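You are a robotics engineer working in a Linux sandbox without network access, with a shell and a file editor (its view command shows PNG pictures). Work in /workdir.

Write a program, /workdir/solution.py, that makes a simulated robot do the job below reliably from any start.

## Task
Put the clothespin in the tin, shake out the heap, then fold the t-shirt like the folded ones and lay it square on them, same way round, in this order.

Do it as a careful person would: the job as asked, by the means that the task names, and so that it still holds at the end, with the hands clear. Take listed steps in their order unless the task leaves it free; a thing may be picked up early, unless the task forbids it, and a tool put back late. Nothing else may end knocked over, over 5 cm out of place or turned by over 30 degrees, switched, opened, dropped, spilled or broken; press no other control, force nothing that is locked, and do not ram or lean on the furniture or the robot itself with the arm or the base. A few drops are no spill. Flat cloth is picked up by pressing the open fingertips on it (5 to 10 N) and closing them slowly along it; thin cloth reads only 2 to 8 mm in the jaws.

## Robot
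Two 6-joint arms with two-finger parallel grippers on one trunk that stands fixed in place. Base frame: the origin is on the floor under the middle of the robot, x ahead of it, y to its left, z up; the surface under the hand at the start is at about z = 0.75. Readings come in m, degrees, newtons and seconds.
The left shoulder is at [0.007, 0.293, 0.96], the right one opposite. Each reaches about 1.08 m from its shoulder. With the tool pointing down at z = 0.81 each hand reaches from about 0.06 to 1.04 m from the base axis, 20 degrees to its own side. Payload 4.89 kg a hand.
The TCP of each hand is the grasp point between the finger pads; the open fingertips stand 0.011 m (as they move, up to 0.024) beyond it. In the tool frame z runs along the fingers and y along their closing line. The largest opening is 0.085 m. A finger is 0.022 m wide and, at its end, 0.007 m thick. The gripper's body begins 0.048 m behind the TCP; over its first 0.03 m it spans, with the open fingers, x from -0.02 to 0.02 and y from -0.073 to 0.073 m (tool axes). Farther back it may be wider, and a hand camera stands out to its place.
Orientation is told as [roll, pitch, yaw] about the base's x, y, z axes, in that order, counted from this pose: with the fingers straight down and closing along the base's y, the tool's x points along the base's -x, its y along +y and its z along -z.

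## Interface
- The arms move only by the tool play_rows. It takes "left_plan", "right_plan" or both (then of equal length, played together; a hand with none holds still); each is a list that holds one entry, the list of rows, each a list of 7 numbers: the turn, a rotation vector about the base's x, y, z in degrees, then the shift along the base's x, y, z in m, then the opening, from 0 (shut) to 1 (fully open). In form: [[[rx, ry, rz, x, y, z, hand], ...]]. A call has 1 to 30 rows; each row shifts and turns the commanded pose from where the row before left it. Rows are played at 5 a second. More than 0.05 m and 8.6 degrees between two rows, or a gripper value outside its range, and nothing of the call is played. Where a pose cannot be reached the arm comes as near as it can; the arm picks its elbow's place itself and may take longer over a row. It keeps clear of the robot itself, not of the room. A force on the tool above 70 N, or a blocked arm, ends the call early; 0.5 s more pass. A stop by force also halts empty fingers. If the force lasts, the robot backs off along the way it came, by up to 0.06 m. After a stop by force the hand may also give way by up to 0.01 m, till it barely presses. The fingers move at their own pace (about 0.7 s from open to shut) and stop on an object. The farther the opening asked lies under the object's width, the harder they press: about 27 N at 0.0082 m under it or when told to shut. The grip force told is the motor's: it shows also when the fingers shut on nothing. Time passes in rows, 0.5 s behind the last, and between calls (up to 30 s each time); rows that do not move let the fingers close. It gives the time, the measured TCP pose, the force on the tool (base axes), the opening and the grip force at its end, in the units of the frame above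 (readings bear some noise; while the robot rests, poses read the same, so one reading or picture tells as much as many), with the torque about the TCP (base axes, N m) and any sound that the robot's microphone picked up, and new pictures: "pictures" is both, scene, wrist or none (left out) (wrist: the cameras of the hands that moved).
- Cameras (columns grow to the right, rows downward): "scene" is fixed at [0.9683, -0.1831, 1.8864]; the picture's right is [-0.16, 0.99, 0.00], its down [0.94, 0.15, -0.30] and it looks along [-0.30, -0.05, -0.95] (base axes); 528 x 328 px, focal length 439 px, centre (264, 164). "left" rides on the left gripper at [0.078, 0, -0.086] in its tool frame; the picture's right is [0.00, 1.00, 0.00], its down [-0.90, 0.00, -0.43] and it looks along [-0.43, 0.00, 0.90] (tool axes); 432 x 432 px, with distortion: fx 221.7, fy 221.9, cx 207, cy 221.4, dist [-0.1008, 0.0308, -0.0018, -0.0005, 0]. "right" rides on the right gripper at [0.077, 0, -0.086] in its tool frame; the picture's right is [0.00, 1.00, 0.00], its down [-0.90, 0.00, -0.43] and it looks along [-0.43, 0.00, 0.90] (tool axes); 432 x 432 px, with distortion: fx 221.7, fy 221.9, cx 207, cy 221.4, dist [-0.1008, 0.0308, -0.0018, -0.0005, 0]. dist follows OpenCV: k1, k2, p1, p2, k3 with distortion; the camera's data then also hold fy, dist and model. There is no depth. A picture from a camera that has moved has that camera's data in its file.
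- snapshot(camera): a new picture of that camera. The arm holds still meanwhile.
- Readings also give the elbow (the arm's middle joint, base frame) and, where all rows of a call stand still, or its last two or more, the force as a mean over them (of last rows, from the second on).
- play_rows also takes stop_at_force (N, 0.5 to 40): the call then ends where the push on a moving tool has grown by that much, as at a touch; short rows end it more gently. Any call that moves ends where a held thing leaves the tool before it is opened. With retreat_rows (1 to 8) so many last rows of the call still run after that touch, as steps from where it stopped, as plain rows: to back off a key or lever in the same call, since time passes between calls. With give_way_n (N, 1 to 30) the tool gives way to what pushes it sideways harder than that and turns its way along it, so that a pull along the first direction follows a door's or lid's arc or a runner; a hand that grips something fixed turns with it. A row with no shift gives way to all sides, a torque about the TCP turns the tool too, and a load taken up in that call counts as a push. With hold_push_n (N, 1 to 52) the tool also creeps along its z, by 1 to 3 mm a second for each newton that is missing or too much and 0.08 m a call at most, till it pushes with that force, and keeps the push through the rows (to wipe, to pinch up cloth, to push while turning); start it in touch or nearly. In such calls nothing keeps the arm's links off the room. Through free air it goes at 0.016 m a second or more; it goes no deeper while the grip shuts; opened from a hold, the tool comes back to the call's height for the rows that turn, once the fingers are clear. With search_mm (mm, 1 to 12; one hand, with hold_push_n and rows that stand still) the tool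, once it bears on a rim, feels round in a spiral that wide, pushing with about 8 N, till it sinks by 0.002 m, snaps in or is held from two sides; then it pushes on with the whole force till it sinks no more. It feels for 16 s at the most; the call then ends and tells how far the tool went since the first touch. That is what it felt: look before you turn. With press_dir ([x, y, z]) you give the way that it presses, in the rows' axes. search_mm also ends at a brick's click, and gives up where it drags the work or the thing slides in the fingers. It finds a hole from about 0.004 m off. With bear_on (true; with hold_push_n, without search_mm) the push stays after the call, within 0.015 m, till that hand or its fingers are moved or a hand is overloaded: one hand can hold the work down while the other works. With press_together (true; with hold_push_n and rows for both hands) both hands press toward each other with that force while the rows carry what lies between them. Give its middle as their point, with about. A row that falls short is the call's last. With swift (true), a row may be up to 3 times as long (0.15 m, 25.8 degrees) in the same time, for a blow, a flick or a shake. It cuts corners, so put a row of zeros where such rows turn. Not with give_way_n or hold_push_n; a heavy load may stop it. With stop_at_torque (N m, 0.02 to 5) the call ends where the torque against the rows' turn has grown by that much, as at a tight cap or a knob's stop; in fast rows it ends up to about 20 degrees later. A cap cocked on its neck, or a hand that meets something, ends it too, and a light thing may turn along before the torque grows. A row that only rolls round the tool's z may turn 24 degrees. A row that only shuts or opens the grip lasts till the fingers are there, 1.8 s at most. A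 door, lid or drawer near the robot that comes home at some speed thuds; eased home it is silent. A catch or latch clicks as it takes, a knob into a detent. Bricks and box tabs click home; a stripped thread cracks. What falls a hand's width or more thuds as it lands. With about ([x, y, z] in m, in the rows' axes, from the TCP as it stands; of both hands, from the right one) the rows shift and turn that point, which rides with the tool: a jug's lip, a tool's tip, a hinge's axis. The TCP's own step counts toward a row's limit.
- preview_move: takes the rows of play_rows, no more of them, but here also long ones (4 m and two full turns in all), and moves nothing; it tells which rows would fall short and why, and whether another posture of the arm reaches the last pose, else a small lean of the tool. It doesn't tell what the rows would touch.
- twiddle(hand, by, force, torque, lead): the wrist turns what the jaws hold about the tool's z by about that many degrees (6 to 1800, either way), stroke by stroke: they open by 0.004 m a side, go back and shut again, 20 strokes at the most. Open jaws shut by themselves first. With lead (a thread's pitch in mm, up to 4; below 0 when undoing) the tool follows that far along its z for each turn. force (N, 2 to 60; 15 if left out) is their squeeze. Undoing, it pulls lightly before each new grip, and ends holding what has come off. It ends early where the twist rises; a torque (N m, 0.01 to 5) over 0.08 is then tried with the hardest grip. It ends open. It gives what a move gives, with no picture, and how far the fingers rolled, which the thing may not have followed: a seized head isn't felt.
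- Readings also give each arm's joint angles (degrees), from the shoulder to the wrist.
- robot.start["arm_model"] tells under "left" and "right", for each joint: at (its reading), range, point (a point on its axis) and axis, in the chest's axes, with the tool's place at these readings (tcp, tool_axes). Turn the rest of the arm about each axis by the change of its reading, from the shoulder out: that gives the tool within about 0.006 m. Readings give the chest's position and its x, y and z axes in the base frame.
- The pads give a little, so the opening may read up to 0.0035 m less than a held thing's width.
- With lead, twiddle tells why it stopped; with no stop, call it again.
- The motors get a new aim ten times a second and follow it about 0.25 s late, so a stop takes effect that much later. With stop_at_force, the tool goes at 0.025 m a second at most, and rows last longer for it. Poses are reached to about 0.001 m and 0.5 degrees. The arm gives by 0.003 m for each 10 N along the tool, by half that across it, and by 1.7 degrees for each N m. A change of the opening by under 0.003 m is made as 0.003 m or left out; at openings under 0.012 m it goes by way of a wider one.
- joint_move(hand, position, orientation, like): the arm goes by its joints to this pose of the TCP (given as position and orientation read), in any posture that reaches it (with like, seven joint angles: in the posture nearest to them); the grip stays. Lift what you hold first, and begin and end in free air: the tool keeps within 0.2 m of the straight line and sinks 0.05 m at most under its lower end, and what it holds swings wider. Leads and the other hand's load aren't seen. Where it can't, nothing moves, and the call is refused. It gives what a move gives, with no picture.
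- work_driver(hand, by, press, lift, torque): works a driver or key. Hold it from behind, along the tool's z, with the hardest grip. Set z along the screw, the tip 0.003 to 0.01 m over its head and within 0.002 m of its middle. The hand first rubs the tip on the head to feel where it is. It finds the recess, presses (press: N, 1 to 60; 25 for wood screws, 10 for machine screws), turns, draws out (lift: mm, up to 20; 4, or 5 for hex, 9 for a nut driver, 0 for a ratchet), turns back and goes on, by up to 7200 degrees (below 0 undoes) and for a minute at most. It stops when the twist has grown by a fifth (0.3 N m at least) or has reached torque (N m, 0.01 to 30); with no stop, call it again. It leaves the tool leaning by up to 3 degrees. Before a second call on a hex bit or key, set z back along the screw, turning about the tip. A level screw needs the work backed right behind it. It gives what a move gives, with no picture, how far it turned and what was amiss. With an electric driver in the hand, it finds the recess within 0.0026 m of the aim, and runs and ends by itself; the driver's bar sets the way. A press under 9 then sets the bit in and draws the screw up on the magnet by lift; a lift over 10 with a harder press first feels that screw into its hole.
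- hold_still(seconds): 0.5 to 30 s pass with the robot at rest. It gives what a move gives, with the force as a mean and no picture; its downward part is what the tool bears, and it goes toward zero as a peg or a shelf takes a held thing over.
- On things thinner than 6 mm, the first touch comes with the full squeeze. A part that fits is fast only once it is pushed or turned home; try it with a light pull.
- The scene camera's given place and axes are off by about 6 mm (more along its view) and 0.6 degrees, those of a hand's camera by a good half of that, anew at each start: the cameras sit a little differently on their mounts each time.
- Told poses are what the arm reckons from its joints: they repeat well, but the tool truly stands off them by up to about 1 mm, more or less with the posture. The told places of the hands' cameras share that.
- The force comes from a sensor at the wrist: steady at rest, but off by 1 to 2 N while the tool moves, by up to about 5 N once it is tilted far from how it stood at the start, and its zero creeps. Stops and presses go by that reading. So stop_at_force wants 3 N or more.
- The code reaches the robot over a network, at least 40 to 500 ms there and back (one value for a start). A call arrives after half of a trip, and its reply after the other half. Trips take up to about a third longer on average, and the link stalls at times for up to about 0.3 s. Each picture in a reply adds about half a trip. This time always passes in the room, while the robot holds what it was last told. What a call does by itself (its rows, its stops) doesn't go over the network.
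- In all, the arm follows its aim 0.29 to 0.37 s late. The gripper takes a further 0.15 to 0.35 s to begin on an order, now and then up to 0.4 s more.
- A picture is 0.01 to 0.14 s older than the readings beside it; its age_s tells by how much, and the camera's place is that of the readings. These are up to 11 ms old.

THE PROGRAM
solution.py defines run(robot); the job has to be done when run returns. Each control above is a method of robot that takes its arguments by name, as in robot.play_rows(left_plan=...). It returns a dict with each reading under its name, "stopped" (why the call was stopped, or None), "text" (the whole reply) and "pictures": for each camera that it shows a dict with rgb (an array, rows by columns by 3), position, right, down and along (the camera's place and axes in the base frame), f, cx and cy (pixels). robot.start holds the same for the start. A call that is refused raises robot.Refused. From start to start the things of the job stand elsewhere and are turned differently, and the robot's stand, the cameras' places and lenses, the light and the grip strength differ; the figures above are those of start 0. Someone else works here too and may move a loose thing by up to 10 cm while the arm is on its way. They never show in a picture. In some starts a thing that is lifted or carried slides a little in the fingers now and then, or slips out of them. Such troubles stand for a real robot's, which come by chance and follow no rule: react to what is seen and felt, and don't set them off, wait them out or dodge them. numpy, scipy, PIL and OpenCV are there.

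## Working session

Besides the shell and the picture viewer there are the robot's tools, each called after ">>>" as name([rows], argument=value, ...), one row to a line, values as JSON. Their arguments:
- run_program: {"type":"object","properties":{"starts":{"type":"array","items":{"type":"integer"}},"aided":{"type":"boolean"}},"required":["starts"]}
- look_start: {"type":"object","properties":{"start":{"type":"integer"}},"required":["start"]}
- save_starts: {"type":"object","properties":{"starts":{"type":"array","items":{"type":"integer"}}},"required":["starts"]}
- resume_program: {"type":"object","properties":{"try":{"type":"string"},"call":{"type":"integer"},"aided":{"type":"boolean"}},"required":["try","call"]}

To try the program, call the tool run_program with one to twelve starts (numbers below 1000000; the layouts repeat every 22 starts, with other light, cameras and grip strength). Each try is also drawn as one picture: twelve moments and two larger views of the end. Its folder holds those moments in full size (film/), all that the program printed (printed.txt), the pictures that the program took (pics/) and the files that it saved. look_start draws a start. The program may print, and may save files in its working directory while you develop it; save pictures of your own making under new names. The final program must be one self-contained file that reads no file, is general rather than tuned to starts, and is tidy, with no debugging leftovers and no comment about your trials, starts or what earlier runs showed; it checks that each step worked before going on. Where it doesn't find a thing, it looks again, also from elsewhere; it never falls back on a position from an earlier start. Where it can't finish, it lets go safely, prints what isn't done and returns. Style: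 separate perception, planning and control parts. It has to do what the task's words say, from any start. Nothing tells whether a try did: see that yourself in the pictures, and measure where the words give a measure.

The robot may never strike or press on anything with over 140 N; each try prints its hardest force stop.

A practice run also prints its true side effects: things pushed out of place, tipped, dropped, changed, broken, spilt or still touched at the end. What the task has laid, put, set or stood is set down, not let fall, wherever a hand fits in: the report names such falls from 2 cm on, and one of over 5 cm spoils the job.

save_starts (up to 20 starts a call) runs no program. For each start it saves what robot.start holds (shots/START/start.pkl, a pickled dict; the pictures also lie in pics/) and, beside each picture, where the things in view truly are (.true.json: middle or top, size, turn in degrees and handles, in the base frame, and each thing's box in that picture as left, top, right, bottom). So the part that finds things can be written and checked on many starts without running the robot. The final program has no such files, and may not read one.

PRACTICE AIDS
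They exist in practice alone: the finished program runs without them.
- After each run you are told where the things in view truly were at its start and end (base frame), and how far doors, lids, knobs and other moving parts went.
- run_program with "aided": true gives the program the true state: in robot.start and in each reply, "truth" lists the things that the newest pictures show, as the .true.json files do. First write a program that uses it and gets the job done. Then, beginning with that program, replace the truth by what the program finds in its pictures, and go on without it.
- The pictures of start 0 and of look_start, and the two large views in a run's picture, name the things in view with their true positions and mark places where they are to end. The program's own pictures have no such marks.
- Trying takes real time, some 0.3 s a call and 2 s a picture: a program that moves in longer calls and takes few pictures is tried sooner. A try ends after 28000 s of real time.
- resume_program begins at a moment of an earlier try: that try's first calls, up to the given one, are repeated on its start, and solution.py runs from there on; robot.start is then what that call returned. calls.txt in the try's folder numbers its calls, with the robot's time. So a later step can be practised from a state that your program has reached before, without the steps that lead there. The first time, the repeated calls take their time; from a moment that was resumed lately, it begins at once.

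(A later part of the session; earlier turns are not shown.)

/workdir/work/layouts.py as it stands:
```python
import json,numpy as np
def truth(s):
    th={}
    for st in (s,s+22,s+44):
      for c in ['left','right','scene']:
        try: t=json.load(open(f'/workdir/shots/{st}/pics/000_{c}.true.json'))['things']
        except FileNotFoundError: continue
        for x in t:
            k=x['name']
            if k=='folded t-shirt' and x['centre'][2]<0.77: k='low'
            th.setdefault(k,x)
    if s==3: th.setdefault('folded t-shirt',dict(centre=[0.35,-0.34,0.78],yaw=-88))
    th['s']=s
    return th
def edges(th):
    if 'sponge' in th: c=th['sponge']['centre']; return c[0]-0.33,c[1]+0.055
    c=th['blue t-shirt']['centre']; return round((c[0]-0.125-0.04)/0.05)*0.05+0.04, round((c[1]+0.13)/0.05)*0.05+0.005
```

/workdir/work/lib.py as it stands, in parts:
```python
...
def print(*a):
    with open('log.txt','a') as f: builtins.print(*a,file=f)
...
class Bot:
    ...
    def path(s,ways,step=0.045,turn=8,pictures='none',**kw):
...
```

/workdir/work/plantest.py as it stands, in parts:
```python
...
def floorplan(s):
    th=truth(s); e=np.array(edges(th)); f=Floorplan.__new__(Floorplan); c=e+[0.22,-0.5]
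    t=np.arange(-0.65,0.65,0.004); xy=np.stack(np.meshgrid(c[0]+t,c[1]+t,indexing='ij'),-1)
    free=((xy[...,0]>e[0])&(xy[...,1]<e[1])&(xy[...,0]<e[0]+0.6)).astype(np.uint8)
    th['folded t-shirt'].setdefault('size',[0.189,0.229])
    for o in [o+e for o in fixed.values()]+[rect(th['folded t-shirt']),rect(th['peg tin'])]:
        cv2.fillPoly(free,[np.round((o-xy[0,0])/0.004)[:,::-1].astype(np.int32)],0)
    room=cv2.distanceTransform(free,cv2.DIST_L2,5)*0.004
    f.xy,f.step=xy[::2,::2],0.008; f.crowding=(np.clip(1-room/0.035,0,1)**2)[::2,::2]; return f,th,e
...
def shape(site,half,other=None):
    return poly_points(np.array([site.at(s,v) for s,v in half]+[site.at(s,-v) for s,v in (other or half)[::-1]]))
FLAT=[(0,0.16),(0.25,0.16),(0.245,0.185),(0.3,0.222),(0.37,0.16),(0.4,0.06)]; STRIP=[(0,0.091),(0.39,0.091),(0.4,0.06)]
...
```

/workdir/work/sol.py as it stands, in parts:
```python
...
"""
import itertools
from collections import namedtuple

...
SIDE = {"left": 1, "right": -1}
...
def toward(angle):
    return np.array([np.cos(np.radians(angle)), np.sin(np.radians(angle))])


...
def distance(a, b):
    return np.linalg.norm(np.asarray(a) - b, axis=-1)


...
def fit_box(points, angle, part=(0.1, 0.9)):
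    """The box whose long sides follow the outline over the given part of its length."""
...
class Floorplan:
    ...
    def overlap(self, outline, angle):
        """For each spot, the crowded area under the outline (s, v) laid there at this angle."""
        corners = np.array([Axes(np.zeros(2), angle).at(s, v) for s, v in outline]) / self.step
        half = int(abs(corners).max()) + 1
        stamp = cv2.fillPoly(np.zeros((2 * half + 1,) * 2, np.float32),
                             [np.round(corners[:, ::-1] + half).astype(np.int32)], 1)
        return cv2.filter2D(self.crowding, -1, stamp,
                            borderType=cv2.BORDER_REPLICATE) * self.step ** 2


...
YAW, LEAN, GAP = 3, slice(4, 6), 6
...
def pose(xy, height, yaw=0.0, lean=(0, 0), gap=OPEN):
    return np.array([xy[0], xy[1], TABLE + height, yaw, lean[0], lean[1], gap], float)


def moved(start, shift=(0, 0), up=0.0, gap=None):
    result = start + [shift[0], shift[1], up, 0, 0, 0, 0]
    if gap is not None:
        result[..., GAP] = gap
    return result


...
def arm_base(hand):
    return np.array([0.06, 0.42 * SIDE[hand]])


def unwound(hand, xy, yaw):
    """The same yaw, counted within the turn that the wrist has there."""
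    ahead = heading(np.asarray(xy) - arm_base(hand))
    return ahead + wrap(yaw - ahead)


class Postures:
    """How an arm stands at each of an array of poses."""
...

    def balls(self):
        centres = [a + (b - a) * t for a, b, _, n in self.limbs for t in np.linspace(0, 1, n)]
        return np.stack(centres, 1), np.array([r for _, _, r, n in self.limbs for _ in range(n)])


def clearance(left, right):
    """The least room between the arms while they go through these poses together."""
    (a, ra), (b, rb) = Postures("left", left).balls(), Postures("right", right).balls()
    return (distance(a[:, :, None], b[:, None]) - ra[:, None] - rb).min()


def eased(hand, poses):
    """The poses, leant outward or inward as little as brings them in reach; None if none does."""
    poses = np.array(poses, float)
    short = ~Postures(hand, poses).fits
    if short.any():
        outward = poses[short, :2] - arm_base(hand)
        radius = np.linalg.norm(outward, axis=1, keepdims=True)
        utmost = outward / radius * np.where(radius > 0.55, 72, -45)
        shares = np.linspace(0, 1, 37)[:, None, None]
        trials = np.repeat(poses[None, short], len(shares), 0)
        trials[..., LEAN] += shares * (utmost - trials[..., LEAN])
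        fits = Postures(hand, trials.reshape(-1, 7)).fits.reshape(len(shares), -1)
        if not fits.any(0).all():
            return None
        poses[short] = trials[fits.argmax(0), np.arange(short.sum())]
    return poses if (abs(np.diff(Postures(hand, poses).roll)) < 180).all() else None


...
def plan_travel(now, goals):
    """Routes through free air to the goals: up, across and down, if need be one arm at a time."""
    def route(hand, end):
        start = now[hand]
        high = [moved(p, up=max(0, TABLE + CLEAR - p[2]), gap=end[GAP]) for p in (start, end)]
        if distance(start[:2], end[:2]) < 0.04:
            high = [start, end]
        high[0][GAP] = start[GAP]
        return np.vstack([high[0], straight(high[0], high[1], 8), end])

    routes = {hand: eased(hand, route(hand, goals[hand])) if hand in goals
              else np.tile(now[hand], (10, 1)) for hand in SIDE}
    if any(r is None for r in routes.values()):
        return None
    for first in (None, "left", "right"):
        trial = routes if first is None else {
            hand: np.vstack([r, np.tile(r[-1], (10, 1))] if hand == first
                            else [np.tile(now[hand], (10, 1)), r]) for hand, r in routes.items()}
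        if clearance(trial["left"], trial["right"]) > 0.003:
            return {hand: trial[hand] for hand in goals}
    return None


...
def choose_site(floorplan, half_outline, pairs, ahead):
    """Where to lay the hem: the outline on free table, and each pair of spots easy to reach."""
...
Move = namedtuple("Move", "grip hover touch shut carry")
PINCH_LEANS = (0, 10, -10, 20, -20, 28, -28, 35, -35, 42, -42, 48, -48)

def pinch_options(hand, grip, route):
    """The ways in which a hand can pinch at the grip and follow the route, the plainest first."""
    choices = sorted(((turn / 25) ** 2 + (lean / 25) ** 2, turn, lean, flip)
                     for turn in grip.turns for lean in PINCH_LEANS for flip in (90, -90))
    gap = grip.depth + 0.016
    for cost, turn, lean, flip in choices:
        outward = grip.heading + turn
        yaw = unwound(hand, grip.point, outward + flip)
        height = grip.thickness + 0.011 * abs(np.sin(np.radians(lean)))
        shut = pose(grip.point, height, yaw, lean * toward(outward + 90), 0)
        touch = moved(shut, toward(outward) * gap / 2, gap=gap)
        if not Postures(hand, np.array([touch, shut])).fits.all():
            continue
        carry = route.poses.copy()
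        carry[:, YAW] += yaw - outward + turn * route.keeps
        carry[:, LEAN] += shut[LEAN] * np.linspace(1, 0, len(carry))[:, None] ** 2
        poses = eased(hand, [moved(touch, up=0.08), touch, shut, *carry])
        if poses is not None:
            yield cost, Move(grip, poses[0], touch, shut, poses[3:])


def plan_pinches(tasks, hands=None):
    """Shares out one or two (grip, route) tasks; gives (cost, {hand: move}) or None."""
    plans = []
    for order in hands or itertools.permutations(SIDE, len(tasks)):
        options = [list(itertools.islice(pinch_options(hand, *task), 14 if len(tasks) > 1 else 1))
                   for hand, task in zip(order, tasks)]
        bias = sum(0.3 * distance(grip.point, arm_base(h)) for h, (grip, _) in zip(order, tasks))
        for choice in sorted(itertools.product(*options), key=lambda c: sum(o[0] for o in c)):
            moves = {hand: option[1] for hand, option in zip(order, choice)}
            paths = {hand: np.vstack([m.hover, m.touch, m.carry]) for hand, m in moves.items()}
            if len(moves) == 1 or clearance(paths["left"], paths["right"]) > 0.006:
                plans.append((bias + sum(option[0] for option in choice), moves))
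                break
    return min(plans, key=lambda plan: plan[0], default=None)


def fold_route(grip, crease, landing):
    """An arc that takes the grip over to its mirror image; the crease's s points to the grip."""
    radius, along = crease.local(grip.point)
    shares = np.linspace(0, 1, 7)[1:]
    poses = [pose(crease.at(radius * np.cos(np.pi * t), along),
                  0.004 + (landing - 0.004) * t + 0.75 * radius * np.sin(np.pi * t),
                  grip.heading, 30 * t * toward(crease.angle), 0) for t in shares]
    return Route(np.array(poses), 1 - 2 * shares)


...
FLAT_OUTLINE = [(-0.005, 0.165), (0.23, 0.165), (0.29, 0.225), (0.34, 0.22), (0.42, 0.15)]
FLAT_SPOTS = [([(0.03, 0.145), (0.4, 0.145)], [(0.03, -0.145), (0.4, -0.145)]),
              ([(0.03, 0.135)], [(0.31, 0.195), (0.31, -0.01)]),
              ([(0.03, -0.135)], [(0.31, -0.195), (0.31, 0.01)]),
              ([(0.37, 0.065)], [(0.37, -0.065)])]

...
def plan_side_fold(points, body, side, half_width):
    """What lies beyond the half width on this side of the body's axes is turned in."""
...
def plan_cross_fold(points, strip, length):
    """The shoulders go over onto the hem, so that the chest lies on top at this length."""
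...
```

View /workdir/work/o.png

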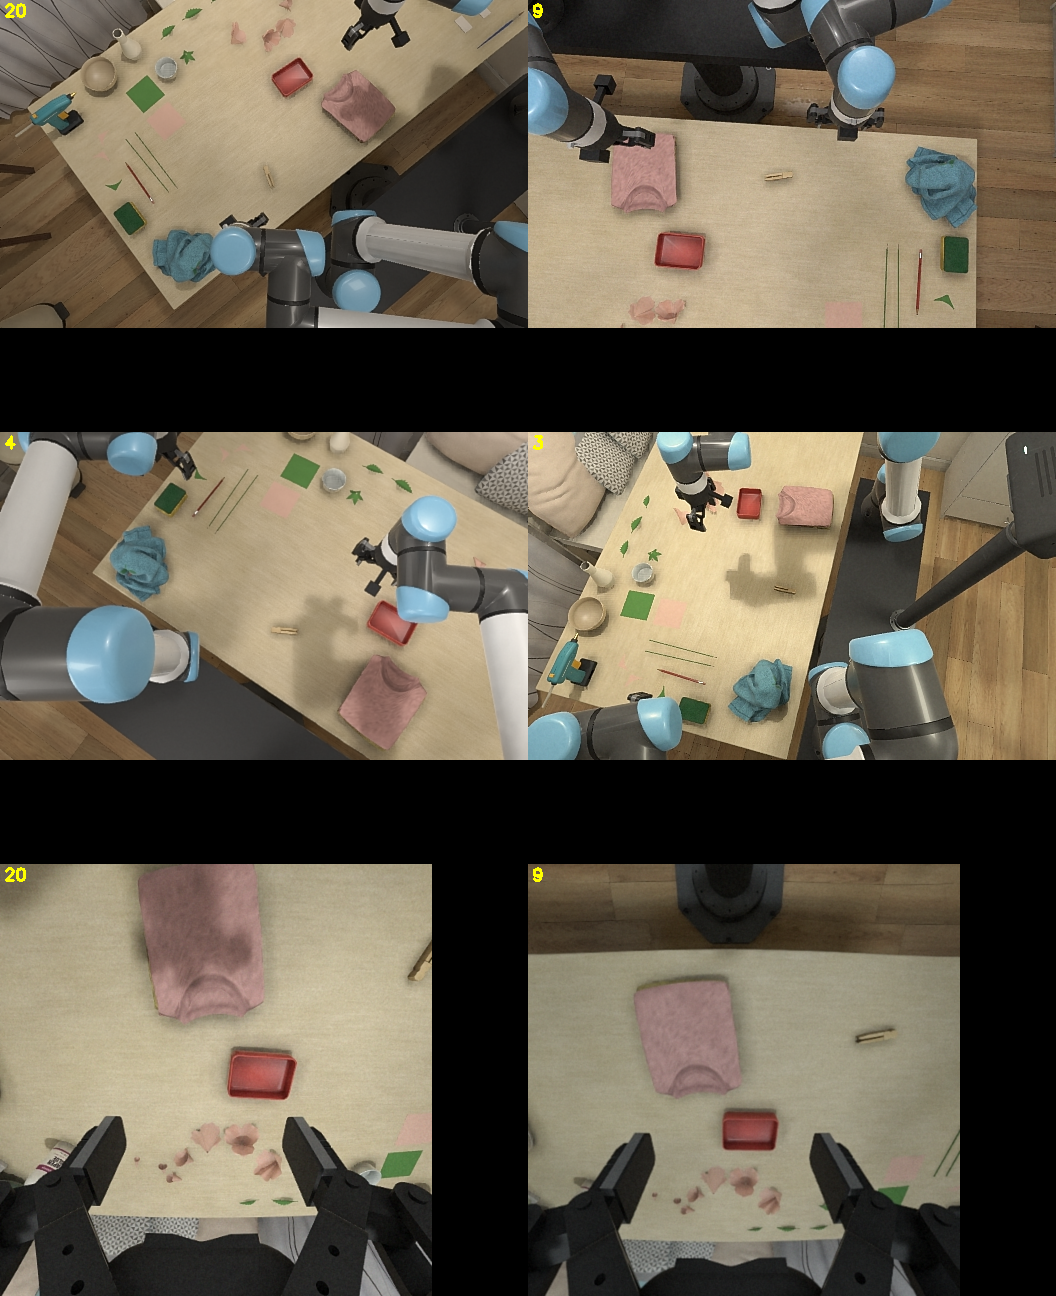

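```bash
cd /workdir; python3 - <<'E'
s=open('work/plantest.py').read()
s=s.replace("&(xy[...,0]<e[0]+0.6))","&(xy[...,0]<e[0]+0.6)&(xy[...,1]>e[1]-1.25))")
open('work/plantest.py','w').write(s)
E
python3 work/plantest.py 9 20
cat > work/t9.py <<'E'
from plantest import *
for s in (9,20):
    f,th,e=floorplan(s); site=choose_site(f,FLAT_OUTLINE,FLAT_SPOTS,0)[0]; print(site)
    orig=sol.plan_pinches
    def spy(tasks,hands=None):
        for order in itertools.permutations(SIDE,len(tasks)):
            opts=[list(pinch_options(h,*t)) for h,t in zip(order,tasks)]
            print(order,[t[0].point for t in tasks],[len(o) for o in opts])
            if len(tasks)==2 and all(opts):
                best=max((clearance(*[np.vstack([m.hover,m.touch,m.carry]) for m in ((a[1],b[1]) if order[0]=='left' else (b[1],a[1]))]),i,j) for i,a in enumerate(opts[0]) for j,b in enumerate(opts[1]))
                print('  best',best); a,b=opts[0][best[1]][1],opts[1][best[2]][1]
                print(np.array([clearance(*[np.vstack([m.hover,m.touch,m.carry])[k:k+1] for m in ((a,b) if order[0]=='left' else (b,a))]) for k in range(8)])*100)
    sol.plan_pinches=spy
    plan_side_fold(shape(site,FLAT),site,1,0.091)
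    pts=shape(site,STRIP); plan_cross_fold(pts,fit_box(pts,site.angle),0.218)
    sol.plan_pinches=orig
E
cd work; python3 t9.py
```

```text
9 tug:l-0,l0,e0 [ 0.11 -0.49]+0 L2:l+0,l0,e10/r+0,l0,e25 far0.47 [ 0.03 -0.5 ]+0 S1:l+0,l0,e30 S-1:l+0,l0,e30/r+0,l0,e21 X:FAIL T:l+0,l0,e32 peg:l,l0 3s
20 tug:l-0,l0,e0 [ 0.13 -0.46]-10 L2:l+0,l0,e25/r-0,l0,e10 far0.47 [ 0.11 -1.15]-10 S1:r+0,l0,e30/l-0,l0,e20 S-1:l+0,l0,e30/r-0,l0,e30 X:l+15,l28,e30/r+0,l0,e11 T:r-0,l0,e32 peg:l,l0 2s
Axes(origin=array([0.37, 0.35]), angle=0)
('left', 'right') [array([0.4 , 0.49]), array([0.67, 0.55])] [39, 0]
('right', 'left') [array([0.4 , 0.49]), array([0.67, 0.55])] [23, 60]
  best (np.float64(0.01049719438396407), 11, 31)
[1.05 2.56 3.27 6.91 7.02 7.59 7.38 6.93]
('left',) [array([0.4 , 0.49])] [39]
('right',) [array([0.4 , 0.49])] [23]
('left', 'right') [array([0.75, 0.42]), array([0.74, 0.28])] [96, 29]
  best (np.float64(-0.007935757043599279), 95, 20)
[ 4.87  4.87  4.66  2.03  0.31 -0.6  -0.2  -0.79]
('right', 'left') [array([0.75, 0.42]), array([0.74, 0.28])] [0, 96]
Axes(origin=array([ 0.4 , -0.24]), angle=-10)
('left', 'right') [array([ 0.45, -0.12]), array([ 0.73, -0.11])] [105, 53]
  best (np.float64(0.07881940060392884), 104, 52)
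[14.16 14.16 11.97 11.26 12.24 10.16  9.05  7.88]
('right', 'left') [array([ 0.45, -0.12]), array([ 0.73, -0.11])] [93, 52]
  best (np.float64(0.04883906262771409), 90, 45)
[5.53 5.53 5.23 9.26 9.96 7.2  5.56 4.88]
('left',) [array([ 0.45, -0.12])] [105]
('right',) [array([ 0.45, -0.12])] [93]
('left', 'right') [array([ 0.78, -0.24]), array([ 0.75, -0.38])] [28, 96]
  best (np.float64(0.03024831704758102), 8, 79)
[15.82 15.88 15.26 12.93  9.53  7.01  4.62  3.02]
('right', 'left') [array([ 0.78, -0.24]), array([ 0.75, -0.38])] [84, 0]
```

```bash
cd /workdir; python3 - <<'E'
s=open('work/sol.py').read()
s=s.replace("""        return cv2.filter2D(self.crowding, -1, stamp,
                            borderType=cv2.BORDER_REPLICATE) * self.step ** 2
""","""        free = cv2.filter2D(1 - self.crowding, -1, stamp, borderType=cv2.BORDER_CONSTANT)
        return (stamp.sum() - free) * self.step ** 2
""")
a=s.index("def clearance(left, right):"); b=s.index("def eased(")
s=s[:a]+'''def clearance(one, other):
    """The least room between two arms that go through their postures together."""
    (a, radii_a), (b, radii_b) = one.balls, other.balls
    return (distance(a[:, :, None], b[:, None]) - radii_a[:, None] - radii_b).min()


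'''+s[b:]
s=s.replace("""    def balls(self):
""","""    @functools.cached_property
    def balls(self):
""").replace("import itertools\n","import functools\nimport itertools\n")
s=s.replace("""        if clearance(trial["left"], trial["right"]) > 0.003:""","""        if clearance(*(Postures(hand, trial[hand]) for hand in SIDE)) > 0.003:""")
a=s.index("def pinch_options("); b=s.index("def fold_route(")
s=s[:a]+'''def pinch_options(hand, grip, route):
    """The ways in which a hand can pinch at the grip and follow the route, with their costs."""
    choices = sorted(((turn / 25) ** 2 + (lean / 25) ** 2 + 2 * (1 - slant), turn, lean, flip, slant)
                     for turn in grip.turns for lean in PINCH_LEANS for flip in (90, -90)
                     for slant in ((1, 0) if route.poses[:, LEAN].any() else (1,)))
    gap = grip.depth + 0.016
    for cost, turn, lean, flip, slant in choices:
        outward = grip.heading + turn
        yaw = unwound(hand, grip.point, outward + flip)
        height = grip.thickness + 0.011 * abs(np.sin(np.radians(lean)))
        shut = pose(grip.point, height, yaw, lean * toward(outward + 90), 0)
        touch = moved(shut, toward(outward) * gap / 2, gap=gap)
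        if not Postures(hand, np.array([touch, shut])).fits.all():
            continue
        carry = route.poses.copy()
        carry[:, YAW] += yaw - outward + turn * route.keeps
        carry[:, LEAN] *= slant
        carry[:, LEAN] += shut[LEAN] * np.maximum(1 - np.arange(1, len(carry) + 1) / 6, 0)[:, None]
        poses = eased(hand, [moved(touch, up=0.08), touch, shut, *carry])
        if poses is not None:
            cost += (distance(poses[3:, LEAN], carry[:, LEAN]).max() / 50) ** 2
            yield cost, Move(grip, poses[0], touch, shut, poses[3:]), Postures(hand, poses)


def plan_pinches(tasks, orders=None):
    """Shares out one or two (grip, route) tasks; gives (cost, {hand: move}) or None."""
    for breadth in (8, 50):
        plans = []
        for order in orders or itertools.permutations(SIDE, len(tasks)):
            options = [list(itertools.islice(pinch_options(hand, *task), breadth))
                       for hand, task in zip(order, tasks)]
            bias = sum(0.3 * distance(task[0].point, arm_base(h)) for h, task in zip(order, tasks))
            for choice in sorted(itertools.product(*options), key=lambda c: sum(o[0] for o in c)):
                costs, moves, postures = zip(*choice)
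                if len(moves) == 1 or clearance(*postures) > 0.005:
                    plans.append((bias + sum(costs), dict(zip(order, moves))))
                    break
        if plans:
            return min(plans, key=lambda plan: plan[0])
    return None


'''+s[b:]
s=s.replace("""              ([(0.37, 0.065)], [(0.37, -0.065)])]""","""              ([(0.37, 0.065), (-0.02, 0.065)], [(0.37, -0.065), (-0.02, -0.065)])]""")
open('work/sol.py','w').write(s)
E
python3 work/plantest.py 0 1 3 4 5 9 11 12 14 20
```

```text
0 L1:l+0,l0,e8/r-0,l0,e0 [ 0.12 -0.5 ]+0 L2:l+0,l0,e25/r+0,l0,e25 far0.47 [ 0.03 -0.5 ]+5 S1:l+0,l0,e28/r+0,l0,e30 S-1:l-15,l28,e30/r+0,l0,e30 X:l+30,l42,e30/r+0,l0,e30 T:r-0,l0,e32 peg:r,l0 2s
1 L1:l+0,l0,e14/r+0,l0,e0 [ 0.11 -0.49]+0 L2:l+0,l0,e25/r+0,l0,e25 far0.44 [ 0.03 -0.46]+5 S1:l+0,l0,e15/r+0,l0,e30 S-1:l-45,l35,e30/r+0,l0,e30 X:l+30,l48,e30/r+0,l0,e30 T:r+0,l0,e32 peg:r,l0 2s
3 L1:l-0,l0,e0/r+0,l10,e0 [ 0.19 -0.51]+0 L2:l+0,l0,e25/r+0,l0,e13 far0.47 [ 0.04 -0.55]+5 S1:r+0,l0,e30/l+0,l0,e30 S-1:l-0,l0,e30/r+0,l0,e30 X:l+0,l0,e30/r+0,l0,e26 T:l+0,l0,e32 peg:r,l0 1s
4 L1:l+0,l0,e0/r+15,l42,e0 [ 0.24 -0.56]+10 L2:l+0,l0,e15/r+0,l0,e25 far0.47 [ 0.08 -0.62]+15 S1:r+0,l0,e30/l+0,l0,e30 S-1:r+0,l0,e30/l-0,l0,e30 X:l-0,l0,e29/r-0,l0,e30 T:l-0,l0,e32 peg:r,l0 2s
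5 L1:l+0,l0,e0/r+0,l10,e0 [ 0.15 -0.51]+0 L2:l+0,l0,e25/r+0,l0,e25 far0.47 [ 0.04 -0.56]+5 S1:r+0,l0,e30/l+0,l0,e30 S-1:r-0,l0,e30/l+0,l0,e30 X:l+0,l0,e30/r+0,l0,e30 T:r+0,l0,e19 peg:r,l0 1s
9 tug:l-0,l0,e0 [ 0.11 -0.49]+0 L2:l+0,l0,e8/r+0,l0,e25 far0.47 [ 0.04 -0.53]+5 S1:r+30,l10,e30/l+0,l10,e30 S-1:r-0,l0,e30/l+0,l0,e30 X:l+0,l0,e3/r-15,l28,e30 T:l+0,l0,e32 peg:l,l0 3s
11 L1:l-0,l0,e0/r-0,l0,e4 [ 0.13 -0.52]+15 L2:l+0,l0,e25/r+0,l0,e25 far0.47 [ 0.03 -0.53]+10 S1:l-0,l0,e30/r+0,l20,e30 S-1:l-15,l20,e30/r+0,l10,e27 X:l+30,l35,e30/r-30,l35,e30 T:r+0,l0,e32 peg:r,l0 2s
12 L1:l+0,l0,e0/r+0,l10,e0 [ 0.18 -0.52]+0 L2:l+0,l0,e25/r+0,l0,e13 far0.47 [ 0.04 -0.54]+5 S1:l+0,l0,e30/r+0,l0,e30 S-1:l-0,l0,e30/r+0,l0,e30 X:l+0,l0,e30/r-0,l0,e13 T:r-0,l0,e22 peg:r,l0 2s
14 L1:l+0,l0,e0/r+0,l10,e0 [ 0.2  -0.51]+0 L2:l+0,l0,e25/r+0,l0,e11 far0.47 [ 0.04 -0.54]+5 S1:r+0,l0,e30/l+0,l0,e30 S-1:l-0,l0,e30/r+0,l0,e30 X:l+0,l0,e30/r+0,l0,e15 T:r+0,l0,e9 peg:r,l0 2s
20 tug:l-0,l0,e0 [ 0.13 -0.46]-10 L2:l+0,l0,e15/r-0,l0,e0 far0.47 [ 0.04 -0.46]-5 S1:l+0,l0,e26 S-1:l-0,l10,e30/r-0,l0,e27 X:FAIL T:l+0,l0,e32 peg:l,l0 5s
```

```bash
cd /workdir; cat > work/harness.py <<'E'
import sys, time, os, traceback, builtins, re, shutil
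import numpy as np
import sol
np.set_printoptions(suppress=True,precision=3,linewidth=200)
def log(*a):
    with open('log.txt','a') as f: builtins.print(*a,file=f)
def start_no():
    m=re.search(r'start(\d+)',os.getcwd()); return int(m.group(1)) if m else -1
class Proxy:
    def __init__(s,r): s._r=r; s._n=0; s.start=r.start; s.Refused=r.Refused; s._t0=time.time(); s.truth={}; s._seen={}
    def __getattr__(s,name):
        f=getattr(s._r,name)
        def call(**kw):
            t=time.time(); s._n+=1
            who='<'.join(fr.name for fr in traceback.extract_stack()[::-1][1:5] if fr.name not in('follow','<genexpr>','<lambda>','attempt','sightings'))
            try: r=f(**kw)
            except s.Refused as e: log('#%d REFUSED'%s._n,who,e); raise
            if name=='play_rows':
                hs=[h for h in('left','right') if h+'_plan' in kw]
                log('#%d %.1f w%.0f n%d'%(s._n,r['t'],time.time()-t,len(kw[hs[0]+'_plan'][0])),who,*['%s %s %s F%s o%.4f'%(h[0].upper(),np.round(r[h+'_position'],3).tolist(),np.round(r[h+'_orientation']).astype(int).tolist(),r[h+'_force'],r[h+'_opening']) for h in hs],'STOP '+r['stopped'] if r['stopped'] else '')
                for l in r['text'].split('\n'):
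                    if (':' not in l[:28] or 'reach' in l or l.startswith('sound')) and 'allow a turn' not in l and l.strip(): log('      >',l[:230])
            else: log('#%d'%s._n,name,kw,who)
            for x in r.get('truth') or []:
                k=x['name']
                if k=='folded t-shirt' and x['centre'][2]<0.77: continue
                s.truth[k]=x
                if k=='blue t-shirt': d=(x['own_corners'],'neck',x['neck'],'open',x['lies_open'],'top',x['top_z'],'box',x['corners'])
                elif k in('clothespin','tin','folded t-shirt'): d=(x['centre'],x['yaw'])
                else: continue
                if s._seen.get(k)!=d: s._seen[k]=d; log('      T',k,*d)
            return r
        return call
def launch(robot,fn):
    shutil.copy('/workdir/work/sol.py','sol_copy.txt'); sol.print=lambda *a: log('  *',*a)
    p=Proxy(robot); log(time.ctime())
    try: fn(p)
    except Exception: log(traceback.format_exc())
    log('END',time.ctime(),'wall %.0f'%(time.time()-p._t0))
E
cat > solution.py <<'E'
import sys; sys.path.insert(0,'/workdir/work')
import harness, sol
def run(robot):
    harness.launch(robot, sol.run)
E
```

```text
(no output)
```

>>> run_program(starts=[118,121,113], aided=true)

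```text
start 118: the program ran to its end; ended at 57 s after 36 calls; force stops 0; side effects: child tee is still touched; picture: runs/013_start118/film.png
truly, at the start (base frame, m): clothespin middle [0.524, -0.11, 0.758], turned 43.0 degrees; peg tin top [0.754, -0.453, 0.754], turned -90.0 degrees; blue t-shirt middle [0.508, 0.245, 0.782], its own corners (two of the hem, then the upper outer ends) [[0.511, 0.166, 0.751], [0.504, 0.238, 0.751], [0.607, 0.293, 0.751], [0.43, 0.191, 0.751]], the middle of its top edge [0.532, 0.328, 0.755], 21% lying open; tin middle [0.754, -0.453, 0.767], turned -90.0 degrees; folded t-shirt middle [0.552, -0.513, 0.781], turned -83.0 degrees; folded t-shirt middle [0.554, -0.517, 0.76], turned -85.0 degrees; sponge middle [0.72, 0.35, 0.766]; wide three-petal cone middle [0.932, -0.404, 0.768], its own corners [[0.897, -0.37, 0.766], [0.904, -0.443, 0.759], [0.923, -0.443, 0.78], [0.958, -0.398, 0.753]], 49% lying open; pencil middle [0.8, 0.26, 0.754], turned -2.0 degrees; narrow three-petal cone middle [0.929, -0.486, 0.777], its own corners [[0.903, -0.457, 0.752], [0.917, -0.524, 0.752], [0.954, -0.514, 0.752], [0.959, -0.459, 0.751]], 67% lying open; rose stem middle [0.83, 0.205, 0.752], turned 2.0 degrees; rose stem middle [0.83, 0.17, 0.752], turned 0.0 degrees; paper offcut middle [0.851, 0.333, 0.75], its own corners [[0.831, 0.34, 0.75], [0.847, 0.303, 0.75], [0.85, 0.302, 0.75], [0.87, 0.358, 0.75]], 100% lying open
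truly, at the end (base frame, m): clothespin middle [0.757, -0.459, 0.762], turned 90.0 degrees; peg tin top [0.754, -0.453, 0.754], turned -90.0 degrees; blue t-shirt middle [0.516, 0.223, 0.801], its own corners (two of the hem, then the upper outer ends) [[0.512, 0.162, 0.752], [0.515, 0.237, 0.752], [0.591, 0.254, 0.847], [0.432, 0.175, 0.856]], the middle of its top edge [0.524, 0.315, 0.752], 20% lying open; sponge middle [0.72, 0.35, 0.766]; pencil middle [0.8, 0.26, 0.754], turned -2.0 degrees; rose stem middle [0.83, 0.205, 0.752], turned 2.0 degrees; rose stem middle [0.83, 0.17, 0.752], turned 0.0 degrees; paper offcut middle [0.851, 0.333, 0.75], its own corners [[0.831, 0.34, 0.75], [0.847, 0.303, 0.75], [0.85, 0.302, 0.75], [0.87, 0.358, 0.75]], 100% lying open; paper square middle [0.92, 0.06, 0.751], its own corners [[0.867, 0.106, 0.75], [0.874, 0.007, 0.751], [0.973, 0.013, 0.75], [0.966, 0.113, 0.751]], 100% lying open; paper offcut middle [1.008, 0.266, 0.75], its own corners [[0.983, 0.284, 0.75], [1.017, 0.235, 0.75], [1.02, 0.237, 0.75], [1.025, 0.278, 0.75]], 100% lying open

start 121: the program ran to its end; ended at 52 s after 36 calls; force stops 0; side effects: child tee is still touched; picture: runs/013_start121/film.png
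truly, at the start (base frame, m): clothespin middle [0.766, -0.137, 0.758], turned -111.0 degrees; peg tin top [0.962, -0.431, 0.754], turned -93.0 degrees; blue t-shirt middle [0.713, 0.232, 0.782], its own corners (two of the hem, then the upper outer ends) [[0.738, 0.157, 0.751], [0.711, 0.225, 0.751], [0.796, 0.305, 0.751], [0.653, 0.16, 0.751]], the middle of its top edge [0.714, 0.319, 0.755], 21% lying open; folded t-shirt middle [0.748, -0.482, 0.781], turned -85.0 degrees; folded t-shirt middle [0.75, -0.488, 0.76], turned -88.0 degrees; sponge middle [0.92, 0.35, 0.766]; tin middle [0.962, -0.431, 0.767], turned -93.0 degrees
truly, at the end (base frame, m): clothespin middle [0.963, -0.433, 0.762], turned -93.0 degrees; peg tin top [0.962, -0.431, 0.754], turned -93.0 degrees; blue t-shirt middle [0.72, 0.198, 0.824], its own corners (two of the hem, then the upper outer ends) [[0.743, 0.153, 0.752], [0.717, 0.224, 0.752], [0.773, 0.231, 0.88], [0.668, 0.159, 0.917]], the middle of its top edge [0.67, 0.267, 0.752], 18% lying open; sponge middle [0.92, 0.35, 0.766]; pencil middle [1.0, 0.26, 0.754], turned -2.0 degrees; rose stem middle [1.03, 0.205, 0.752], turned 2.0 degrees; rose stem middle [1.03, 0.17, 0.752], turned 0.0 degrees; paper offcut middle [1.051, 0.333, 0.75], its own corners [[1.031, 0.34, 0.75], [1.047, 0.303, 0.75], [1.05, 0.302, 0.75], [1.07, 0.358, 0.75]], 100% lying open; paper square middle [1.12, 0.06, 0.751], its own corners [[1.067, 0.106, 0.75], [1.074, 0.006, 0.751], [1.173, 0.013, 0.75], [1.166, 0.113, 0.751]], 100% lying open; paper offcut middle [1.156, 0.312, 0.75], its own corners [[1.127, 0.3, 0.75], [1.129, 0.298, 0.75], [1.17, 0.296, 0.75], [1.173, 0.339, 0.75]], 100% lying open

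start 113: the program ran to its end; ended at 79 s after 52 calls; force stops 0; side effects: none; picture: runs/013_start113/film.png
truly, at the start (base frame, m): clothespin middle [0.339, -0.027, 0.758], turned -178.0 degrees; peg tin top [0.568, -0.342, 0.754], turned -79.0 degrees; blue t-shirt middle [0.319, 0.332, 0.782], its own corners (two of the hem, then the upper outer ends) [[0.346, 0.257, 0.751], [0.318, 0.325, 0.751], [0.4, 0.407, 0.751], [0.261, 0.258, 0.751]], the middle of its top edge [0.317, 0.419, 0.755], 21% lying open; sponge middle [0.52, 0.45, 0.766]; pencil middle [0.6, 0.36, 0.754], turned -2.0 degrees; rose stem middle [0.63, 0.305, 0.752], turned 2.0 degrees; paper offcut middle [0.651, 0.433, 0.75], its own corners [[0.631, 0.44, 0.75], [0.647, 0.403, 0.75], [0.65, 0.402, 0.75], [0.67, 0.458, 0.75]], 100% lying open; rose stem middle [0.63, 0.27, 0.752], turned 0.0 degrees; paper square middle [0.72, 0.16, 0.751], its own corners [[0.667, 0.206, 0.75], [0.674, 0.107, 0.751], [0.773, 0.113, 0.75], [0.766, 0.213, 0.751]], 100% lying open; paper offcut middle [0.757, 0.412, 0.75], its own corners [[0.727, 0.401, 0.75], [0.729, 0.398, 0.75], [0.77, 0.396, 0.75], [0.773, 0.439, 0.75]], 100% lying open; paper calyx middle [0.86, -0.04, 0.766], its own corners [[0.838, -0.019, 0.75], [0.834, -0.054, 0.75], [0.865, -0.07, 0.75], [0.873, -0.013, 0.75]], 100% lying open; glue dish middle [0.86, 0.045, 0.768], turned -90.0 degrees; wide three-petal cone middle [0.732, -0.304, 0.768], its own corners [[0.697, -0.27, 0.766], [0.704, -0.343, 0.759], [0.723, -0.343, 0.78], [0.758, -0.298, 0.753]], 49% lying open; tin middle [0.568, -0.342, 0.767], turned -79.0 degrees; flattened three-petal cone middle [0.809, -0.214, 0.762], its own corners [[0.801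, -0.193, 0.751], [0.774, -0.242, 0.75], [0.86, -0.258, 0.755], [0.805, -0.192, 0.753]], 62% lying open; paper offcut middle [0.808, 0.366, 0.75], its own corners [[0.783, 0.384, 0.75], [0.817, 0.335, 0.75], [0.82, 0.337, 0.75], [0.825, 0.378, 0.75]], 100% lying open
truly, at the end (base frame, m): clothespin middle [0.573, -0.341, 0.762], turned 101.0 degrees; peg tin top [0.568, -0.342, 0.754], turned -79.0 degrees; blue t-shirt middle [0.319, 0.332, 0.782], its own corners (two of the hem, then the upper outer ends) [[0.346, 0.257, 0.751], [0.318, 0.325, 0.751], [0.4, 0.407, 0.751], [0.261, 0.258, 0.751]], the middle of its top edge [0.317, 0.419, 0.755], 21% lying open; sponge middle [0.52, 0.45, 0.766]; pencil middle [0.6, 0.36, 0.754], turned -2.0 degrees; rose stem middle [0.63, 0.305, 0.752], turned 2.0 degrees; rose stem middle [0.63, 0.27, 0.752], turned 0.0 degrees; paper offcut middle [0.651, 0.433, 0.75], its own corners [[0.631, 0.44, 0.75], [0.647, 0.403, 0.75], [0.65, 0.402, 0.75], [0.67, 0.458, 0.75]], 100% lying open; paper square middle [0.72, 0.16, 0.751], its own corners [[0.667, 0.206, 0.75], [0.674, 0.107, 0.751], [0.773, 0.113, 0.75], [0.766, 0.213, 0.751]], 100% lying open; paper offcut middle [0.757, 0.412, 0.75], its own corners [[0.727, 0.401, 0.75], [0.729, 0.398, 0.75], [0.77, 0.396, 0.75], [0.773, 0.439, 0.75]], 100% lying open
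truly, parts that move: glue nozzle turns from 0 (shut) to 120 (open) degrees: 120 at the start, 120 to 120 on the way, 120 at the end; glue gun switch slides from 0 (shut) to 9 (open) mm: 0 at the start, 0 to 0 on the way, 0 at the end; hot glue stick slides from 0 (shut) to 70 (open) mm: 0 at the start, 0 to 0 on the way, 0 at the end; glue gun trigger slides from 0 (shut) to 12 (open) mm: -0 at the start, -0 to -0 on the way, -0 at the end
```

```bash
cd /workdir; for d in $(ls -d runs/* | tail -3); do echo $d; wc -l $d/log.txt; grep -v '^#\|^      T' $d/log.txt | cut -c1-200 | tail -n 22; done
```

```text
runs/013_start113
93 runs/013_start113/log.txt
  File "/workdir/work/harness.py", line 37, in launch
    try: fn(p)
         ~~^^^
  File "/workdir/work/sol.py", line 1050, in run
    job.stack(job.fold())
              ~~~~~~~~^^
  File "/workdir/work/sol.py", line 1018, in fold
    body, points = self.shake_out()
                   ~~~~~~~~~~~~~~^^
  File "/workdir/work/sol.py", line 1004, in shake_out
    self.hang_and_lay(*plan)
    ~~~~~~~~~~~~~~~~~^^^^^^^
  File "/workdir/work/sol.py", line 978, in hang_and_lay
    arms.carry({hand: np.vstack([move.carry[:1], narrowed(hand, move.carry[1:HANG + 1], start)])
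    ~~~~~~~~~~^^^^^^^^^^^^^^^^^^^^^^^^^^^^^^^^^^^^^^^^^^^^^^^^^^^^^^^^^^^^^^^^^^^^^^^^^^^^^^^^^^
                for hand, move in moves.items()})
                ^^^^^^^^^^^^^^^^^^^^^^^^^^^^^^^^^
  File "/workdir/work/sol.py", line 836, in carry
    raise Trouble("the cloth slipped or the hands were held up")
sol.Trouble: the cloth slipped or the hands were held up

END Fri Dec 25 16:48:03 2026 wall 107
runs/013_start118
73 runs/013_start118/log.txt
  File "/workdir/work/harness.py", line 37, in launch
    try: fn(p)
         ~~^^^
  File "/workdir/work/sol.py", line 1050, in run
    job.stack(job.fold())
              ~~~~~~~~^^
  File "/workdir/work/sol.py", line 1018, in fold
    body, points = self.shake_out()
                   ~~~~~~~~~~~~~~^^
  File "/workdir/work/sol.py", line 1004, in shake_out
    self.hang_and_lay(*plan)
    ~~~~~~~~~~~~~~~~~^^^^^^^
  File "/workdir/work/sol.py", line 978, in hang_and_lay
    arms.carry({hand: np.vstack([move.carry[:1], narrowed(hand, move.carry[1:HANG + 1], start)])
    ~~~~~~~~~~^^^^^^^^^^^^^^^^^^^^^^^^^^^^^^^^^^^^^^^^^^^^^^^^^^^^^^^^^^^^^^^^^^^^^^^^^^^^^^^^^^
                for hand, move in moves.items()})
                ^^^^^^^^^^^^^^^^^^^^^^^^^^^^^^^^^
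  File "/workdir/work/sol.py", line 836, in carry
    raise Trouble("the cloth slipped or the hands were held up")
sol.Trouble: the cloth slipped or the hands were held up

END Fri Dec 25 16:48:15 2026 wall 120
runs/013_start121
72 runs/013_start121/log.txt
  File "/workdir/work/harness.py", line 37, in launch
    try: fn(p)
         ~~^^^
  File "/workdir/work/sol.py", line 1050, in run
    job.stack(job.fold())
              ~~~~~~~~^^
  File "/workdir/work/sol.py", line 1018, in fold
    body, points = self.shake_out()
                   ~~~~~~~~~~~~~~^^
  File "/workdir/work/sol.py", line 1004, in shake_out
    self.hang_and_lay(*plan)
    ~~~~~~~~~~~~~~~~~^^^^^^^
  File "/workdir/work/sol.py", line 978, in hang_and_lay
    arms.carry({hand: np.vstack([move.carry[:1], narrowed(hand, move.carry[1:HANG + 1], start)])
    ~~~~~~~~~~^^^^^^^^^^^^^^^^^^^^^^^^^^^^^^^^^^^^^^^^^^^^^^^^^^^^^^^^^^^^^^^^^^^^^^^^^^^^^^^^^^
                for hand, move in moves.items()})
                ^^^^^^^^^^^^^^^^^^^^^^^^^^^^^^^^^
  File "/workdir/work/sol.py", line 836, in carry
    raise Trouble("the cloth slipped or the hands were held up")
sol.Trouble: the cloth slipped or the hands were held up

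END Fri Dec 25 16:48:05 2026 wall 109
```

```bash
cd /workdir; ls; ls runs; cat solution.py; wc -l work/sol.py; for s in 113 118 121; do echo == $s; grep -v '^      T' runs/013_start$s/log.txt | tail -25 | cut -c1-330; done
```

```text
pics
runs
shots
solution.py
start0
work
003_start5
004_start0
005_start19
005_start21
005_start6
005_start8
006_start8
007_start8
008_start8
009_start8
011_start8
012_start2
012_start3
012_start4
013_start113
013_start118
013_start121
import sys; sys.path.insert(0,'/workdir/work')
import harness, sol
def run(robot):
    harness.launch(robot, sol.run)
1051 work/sol.py
== 113
#52 78.9 w5 n20 carry<hang_and_lay<shake_out L [0.375, 0.303, 0.946] [0, 0, -49] F[-0.4, 1.0, -0.2] o0.0000 R [0.291, 0.241, 0.973] [2, 7, -43] F[-0.4, 0.0, 0.3] o0.0000 
      > left hand out of reach, approached as far as the arm can: row 6 (row 6: the arm would meet the other arm; short by 0.035 m and 2.0 degrees)
Traceback (most recent call last):
  File "/workdir/work/harness.py", line 37, in launch
    try: fn(p)
         ~~^^^
  File "/workdir/work/sol.py", line 1050, in run
    job.stack(job.fold())
              ~~~~~~~~^^
  File "/workdir/work/sol.py", line 1018, in fold
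    body, points = self.shake_out()
                   ~~~~~~~~~~~~~~^^
  File "/workdir/work/sol.py", line 1004, in shake_out
    self.hang_and_lay(*plan)
    ~~~~~~~~~~~~~~~~~^^^^^^^
  File "/workdir/work/sol.py", line 978, in hang_and_lay
    arms.carry({hand: np.vstack([move.carry[:1], narrowed(hand, move.carry[1:HANG + 1], start)])
    ~~~~~~~~~~^^^^^^^^^^^^^^^^^^^^^^^^^^^^^^^^^^^^^^^^^^^^^^^^^^^^^^^^^^^^^^^^^^^^^^^^^^^^^^^^^^
  File "/workdir/work/sol.py", line 836, in carry
    raise Trouble("the cloth slipped or the hands were held up")
sol.Trouble: the cloth slipped or the hands were held up

END Fri Dec 25 16:48:03 2026 wall 107
== 118
#36 56.5 w20 n22 carry<hang_and_lay<shake_out L [0.581, 0.252, 0.878] [0, 0, -82] F[-0.9, 0.7, -0.8] o0.0029 R [0.446, 0.181, 0.889] [0, 0, -55] F[0.1, 0.4, -0.6] o0.0025 
      > left hand out of reach, approached as far as the arm can: row 4 (row 4: the arm would meet the other arm; short by 0.015 m and 2.0 degrees)
Traceback (most recent call last):
  File "/workdir/work/harness.py", line 37, in launch
    try: fn(p)
         ~~^^^
  File "/workdir/work/sol.py", line 1050, in run
    job.stack(job.fold())
              ~~~~~~~~^^
  File "/workdir/work/sol.py", line 1018, in fold
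    body, points = self.shake_out()
                   ~~~~~~~~~~~~~~^^
  File "/workdir/work/sol.py", line 1004, in shake_out
    self.hang_and_lay(*plan)
    ~~~~~~~~~~~~~~~~~^^^^^^^
  File "/workdir/work/sol.py", line 978, in hang_and_lay
    arms.carry({hand: np.vstack([move.carry[:1], narrowed(hand, move.carry[1:HANG + 1], start)])
    ~~~~~~~~~~^^^^^^^^^^^^^^^^^^^^^^^^^^^^^^^^^^^^^^^^^^^^^^^^^^^^^^^^^^^^^^^^^^^^^^^^^^^^^^^^^^
  File "/workdir/work/sol.py", line 836, in carry
    raise Trouble("the cloth slipped or the hands were held up")
sol.Trouble: the cloth slipped or the hands were held up

END Fri Dec 25 16:48:15 2026 wall 120
== 121
#36 52.0 w21 n20 carry<hang_and_lay<shake_out L [0.768, 0.235, 0.915] [0, 0, -53] F[-0.1, 0.0, -0.2] o0.0023 R [0.671, 0.158, 0.945] [0, 0, -34] F[-0.4, 0.5, 0.0] o0.0036 
      > left hand out of reach, approached as far as the arm can: row 6 (row 6: the arm would meet the other arm; short by 0.034 m and 2.0 degrees)
Traceback (most recent call last):
  File "/workdir/work/harness.py", line 37, in launch
    try: fn(p)
         ~~^^^
  File "/workdir/work/sol.py", line 1050, in run
    job.stack(job.fold())
              ~~~~~~~~^^
  File "/workdir/work/sol.py", line 1018, in fold
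    body, points = self.shake_out()
                   ~~~~~~~~~~~~~~^^
  File "/workdir/work/sol.py", line 1004, in shake_out
    self.hang_and_lay(*plan)
    ~~~~~~~~~~~~~~~~~^^^^^^^
  File "/workdir/work/sol.py", line 978, in hang_and_lay
    arms.carry({hand: np.vstack([move.carry[:1], narrowed(hand, move.carry[1:HANG + 1], start)])
    ~~~~~~~~~~^^^^^^^^^^^^^^^^^^^^^^^^^^^^^^^^^^^^^^^^^^^^^^^^^^^^^^^^^^^^^^^^^^^^^^^^^^^^^^^^^^
  File "/workdir/work/sol.py", line 836, in carry
    raise Trouble("the cloth slipped or the hands were held up")
sol.Trouble: the cloth slipped or the hands were held up

END Fri Dec 25 16:48:05 2026 wall 109
```

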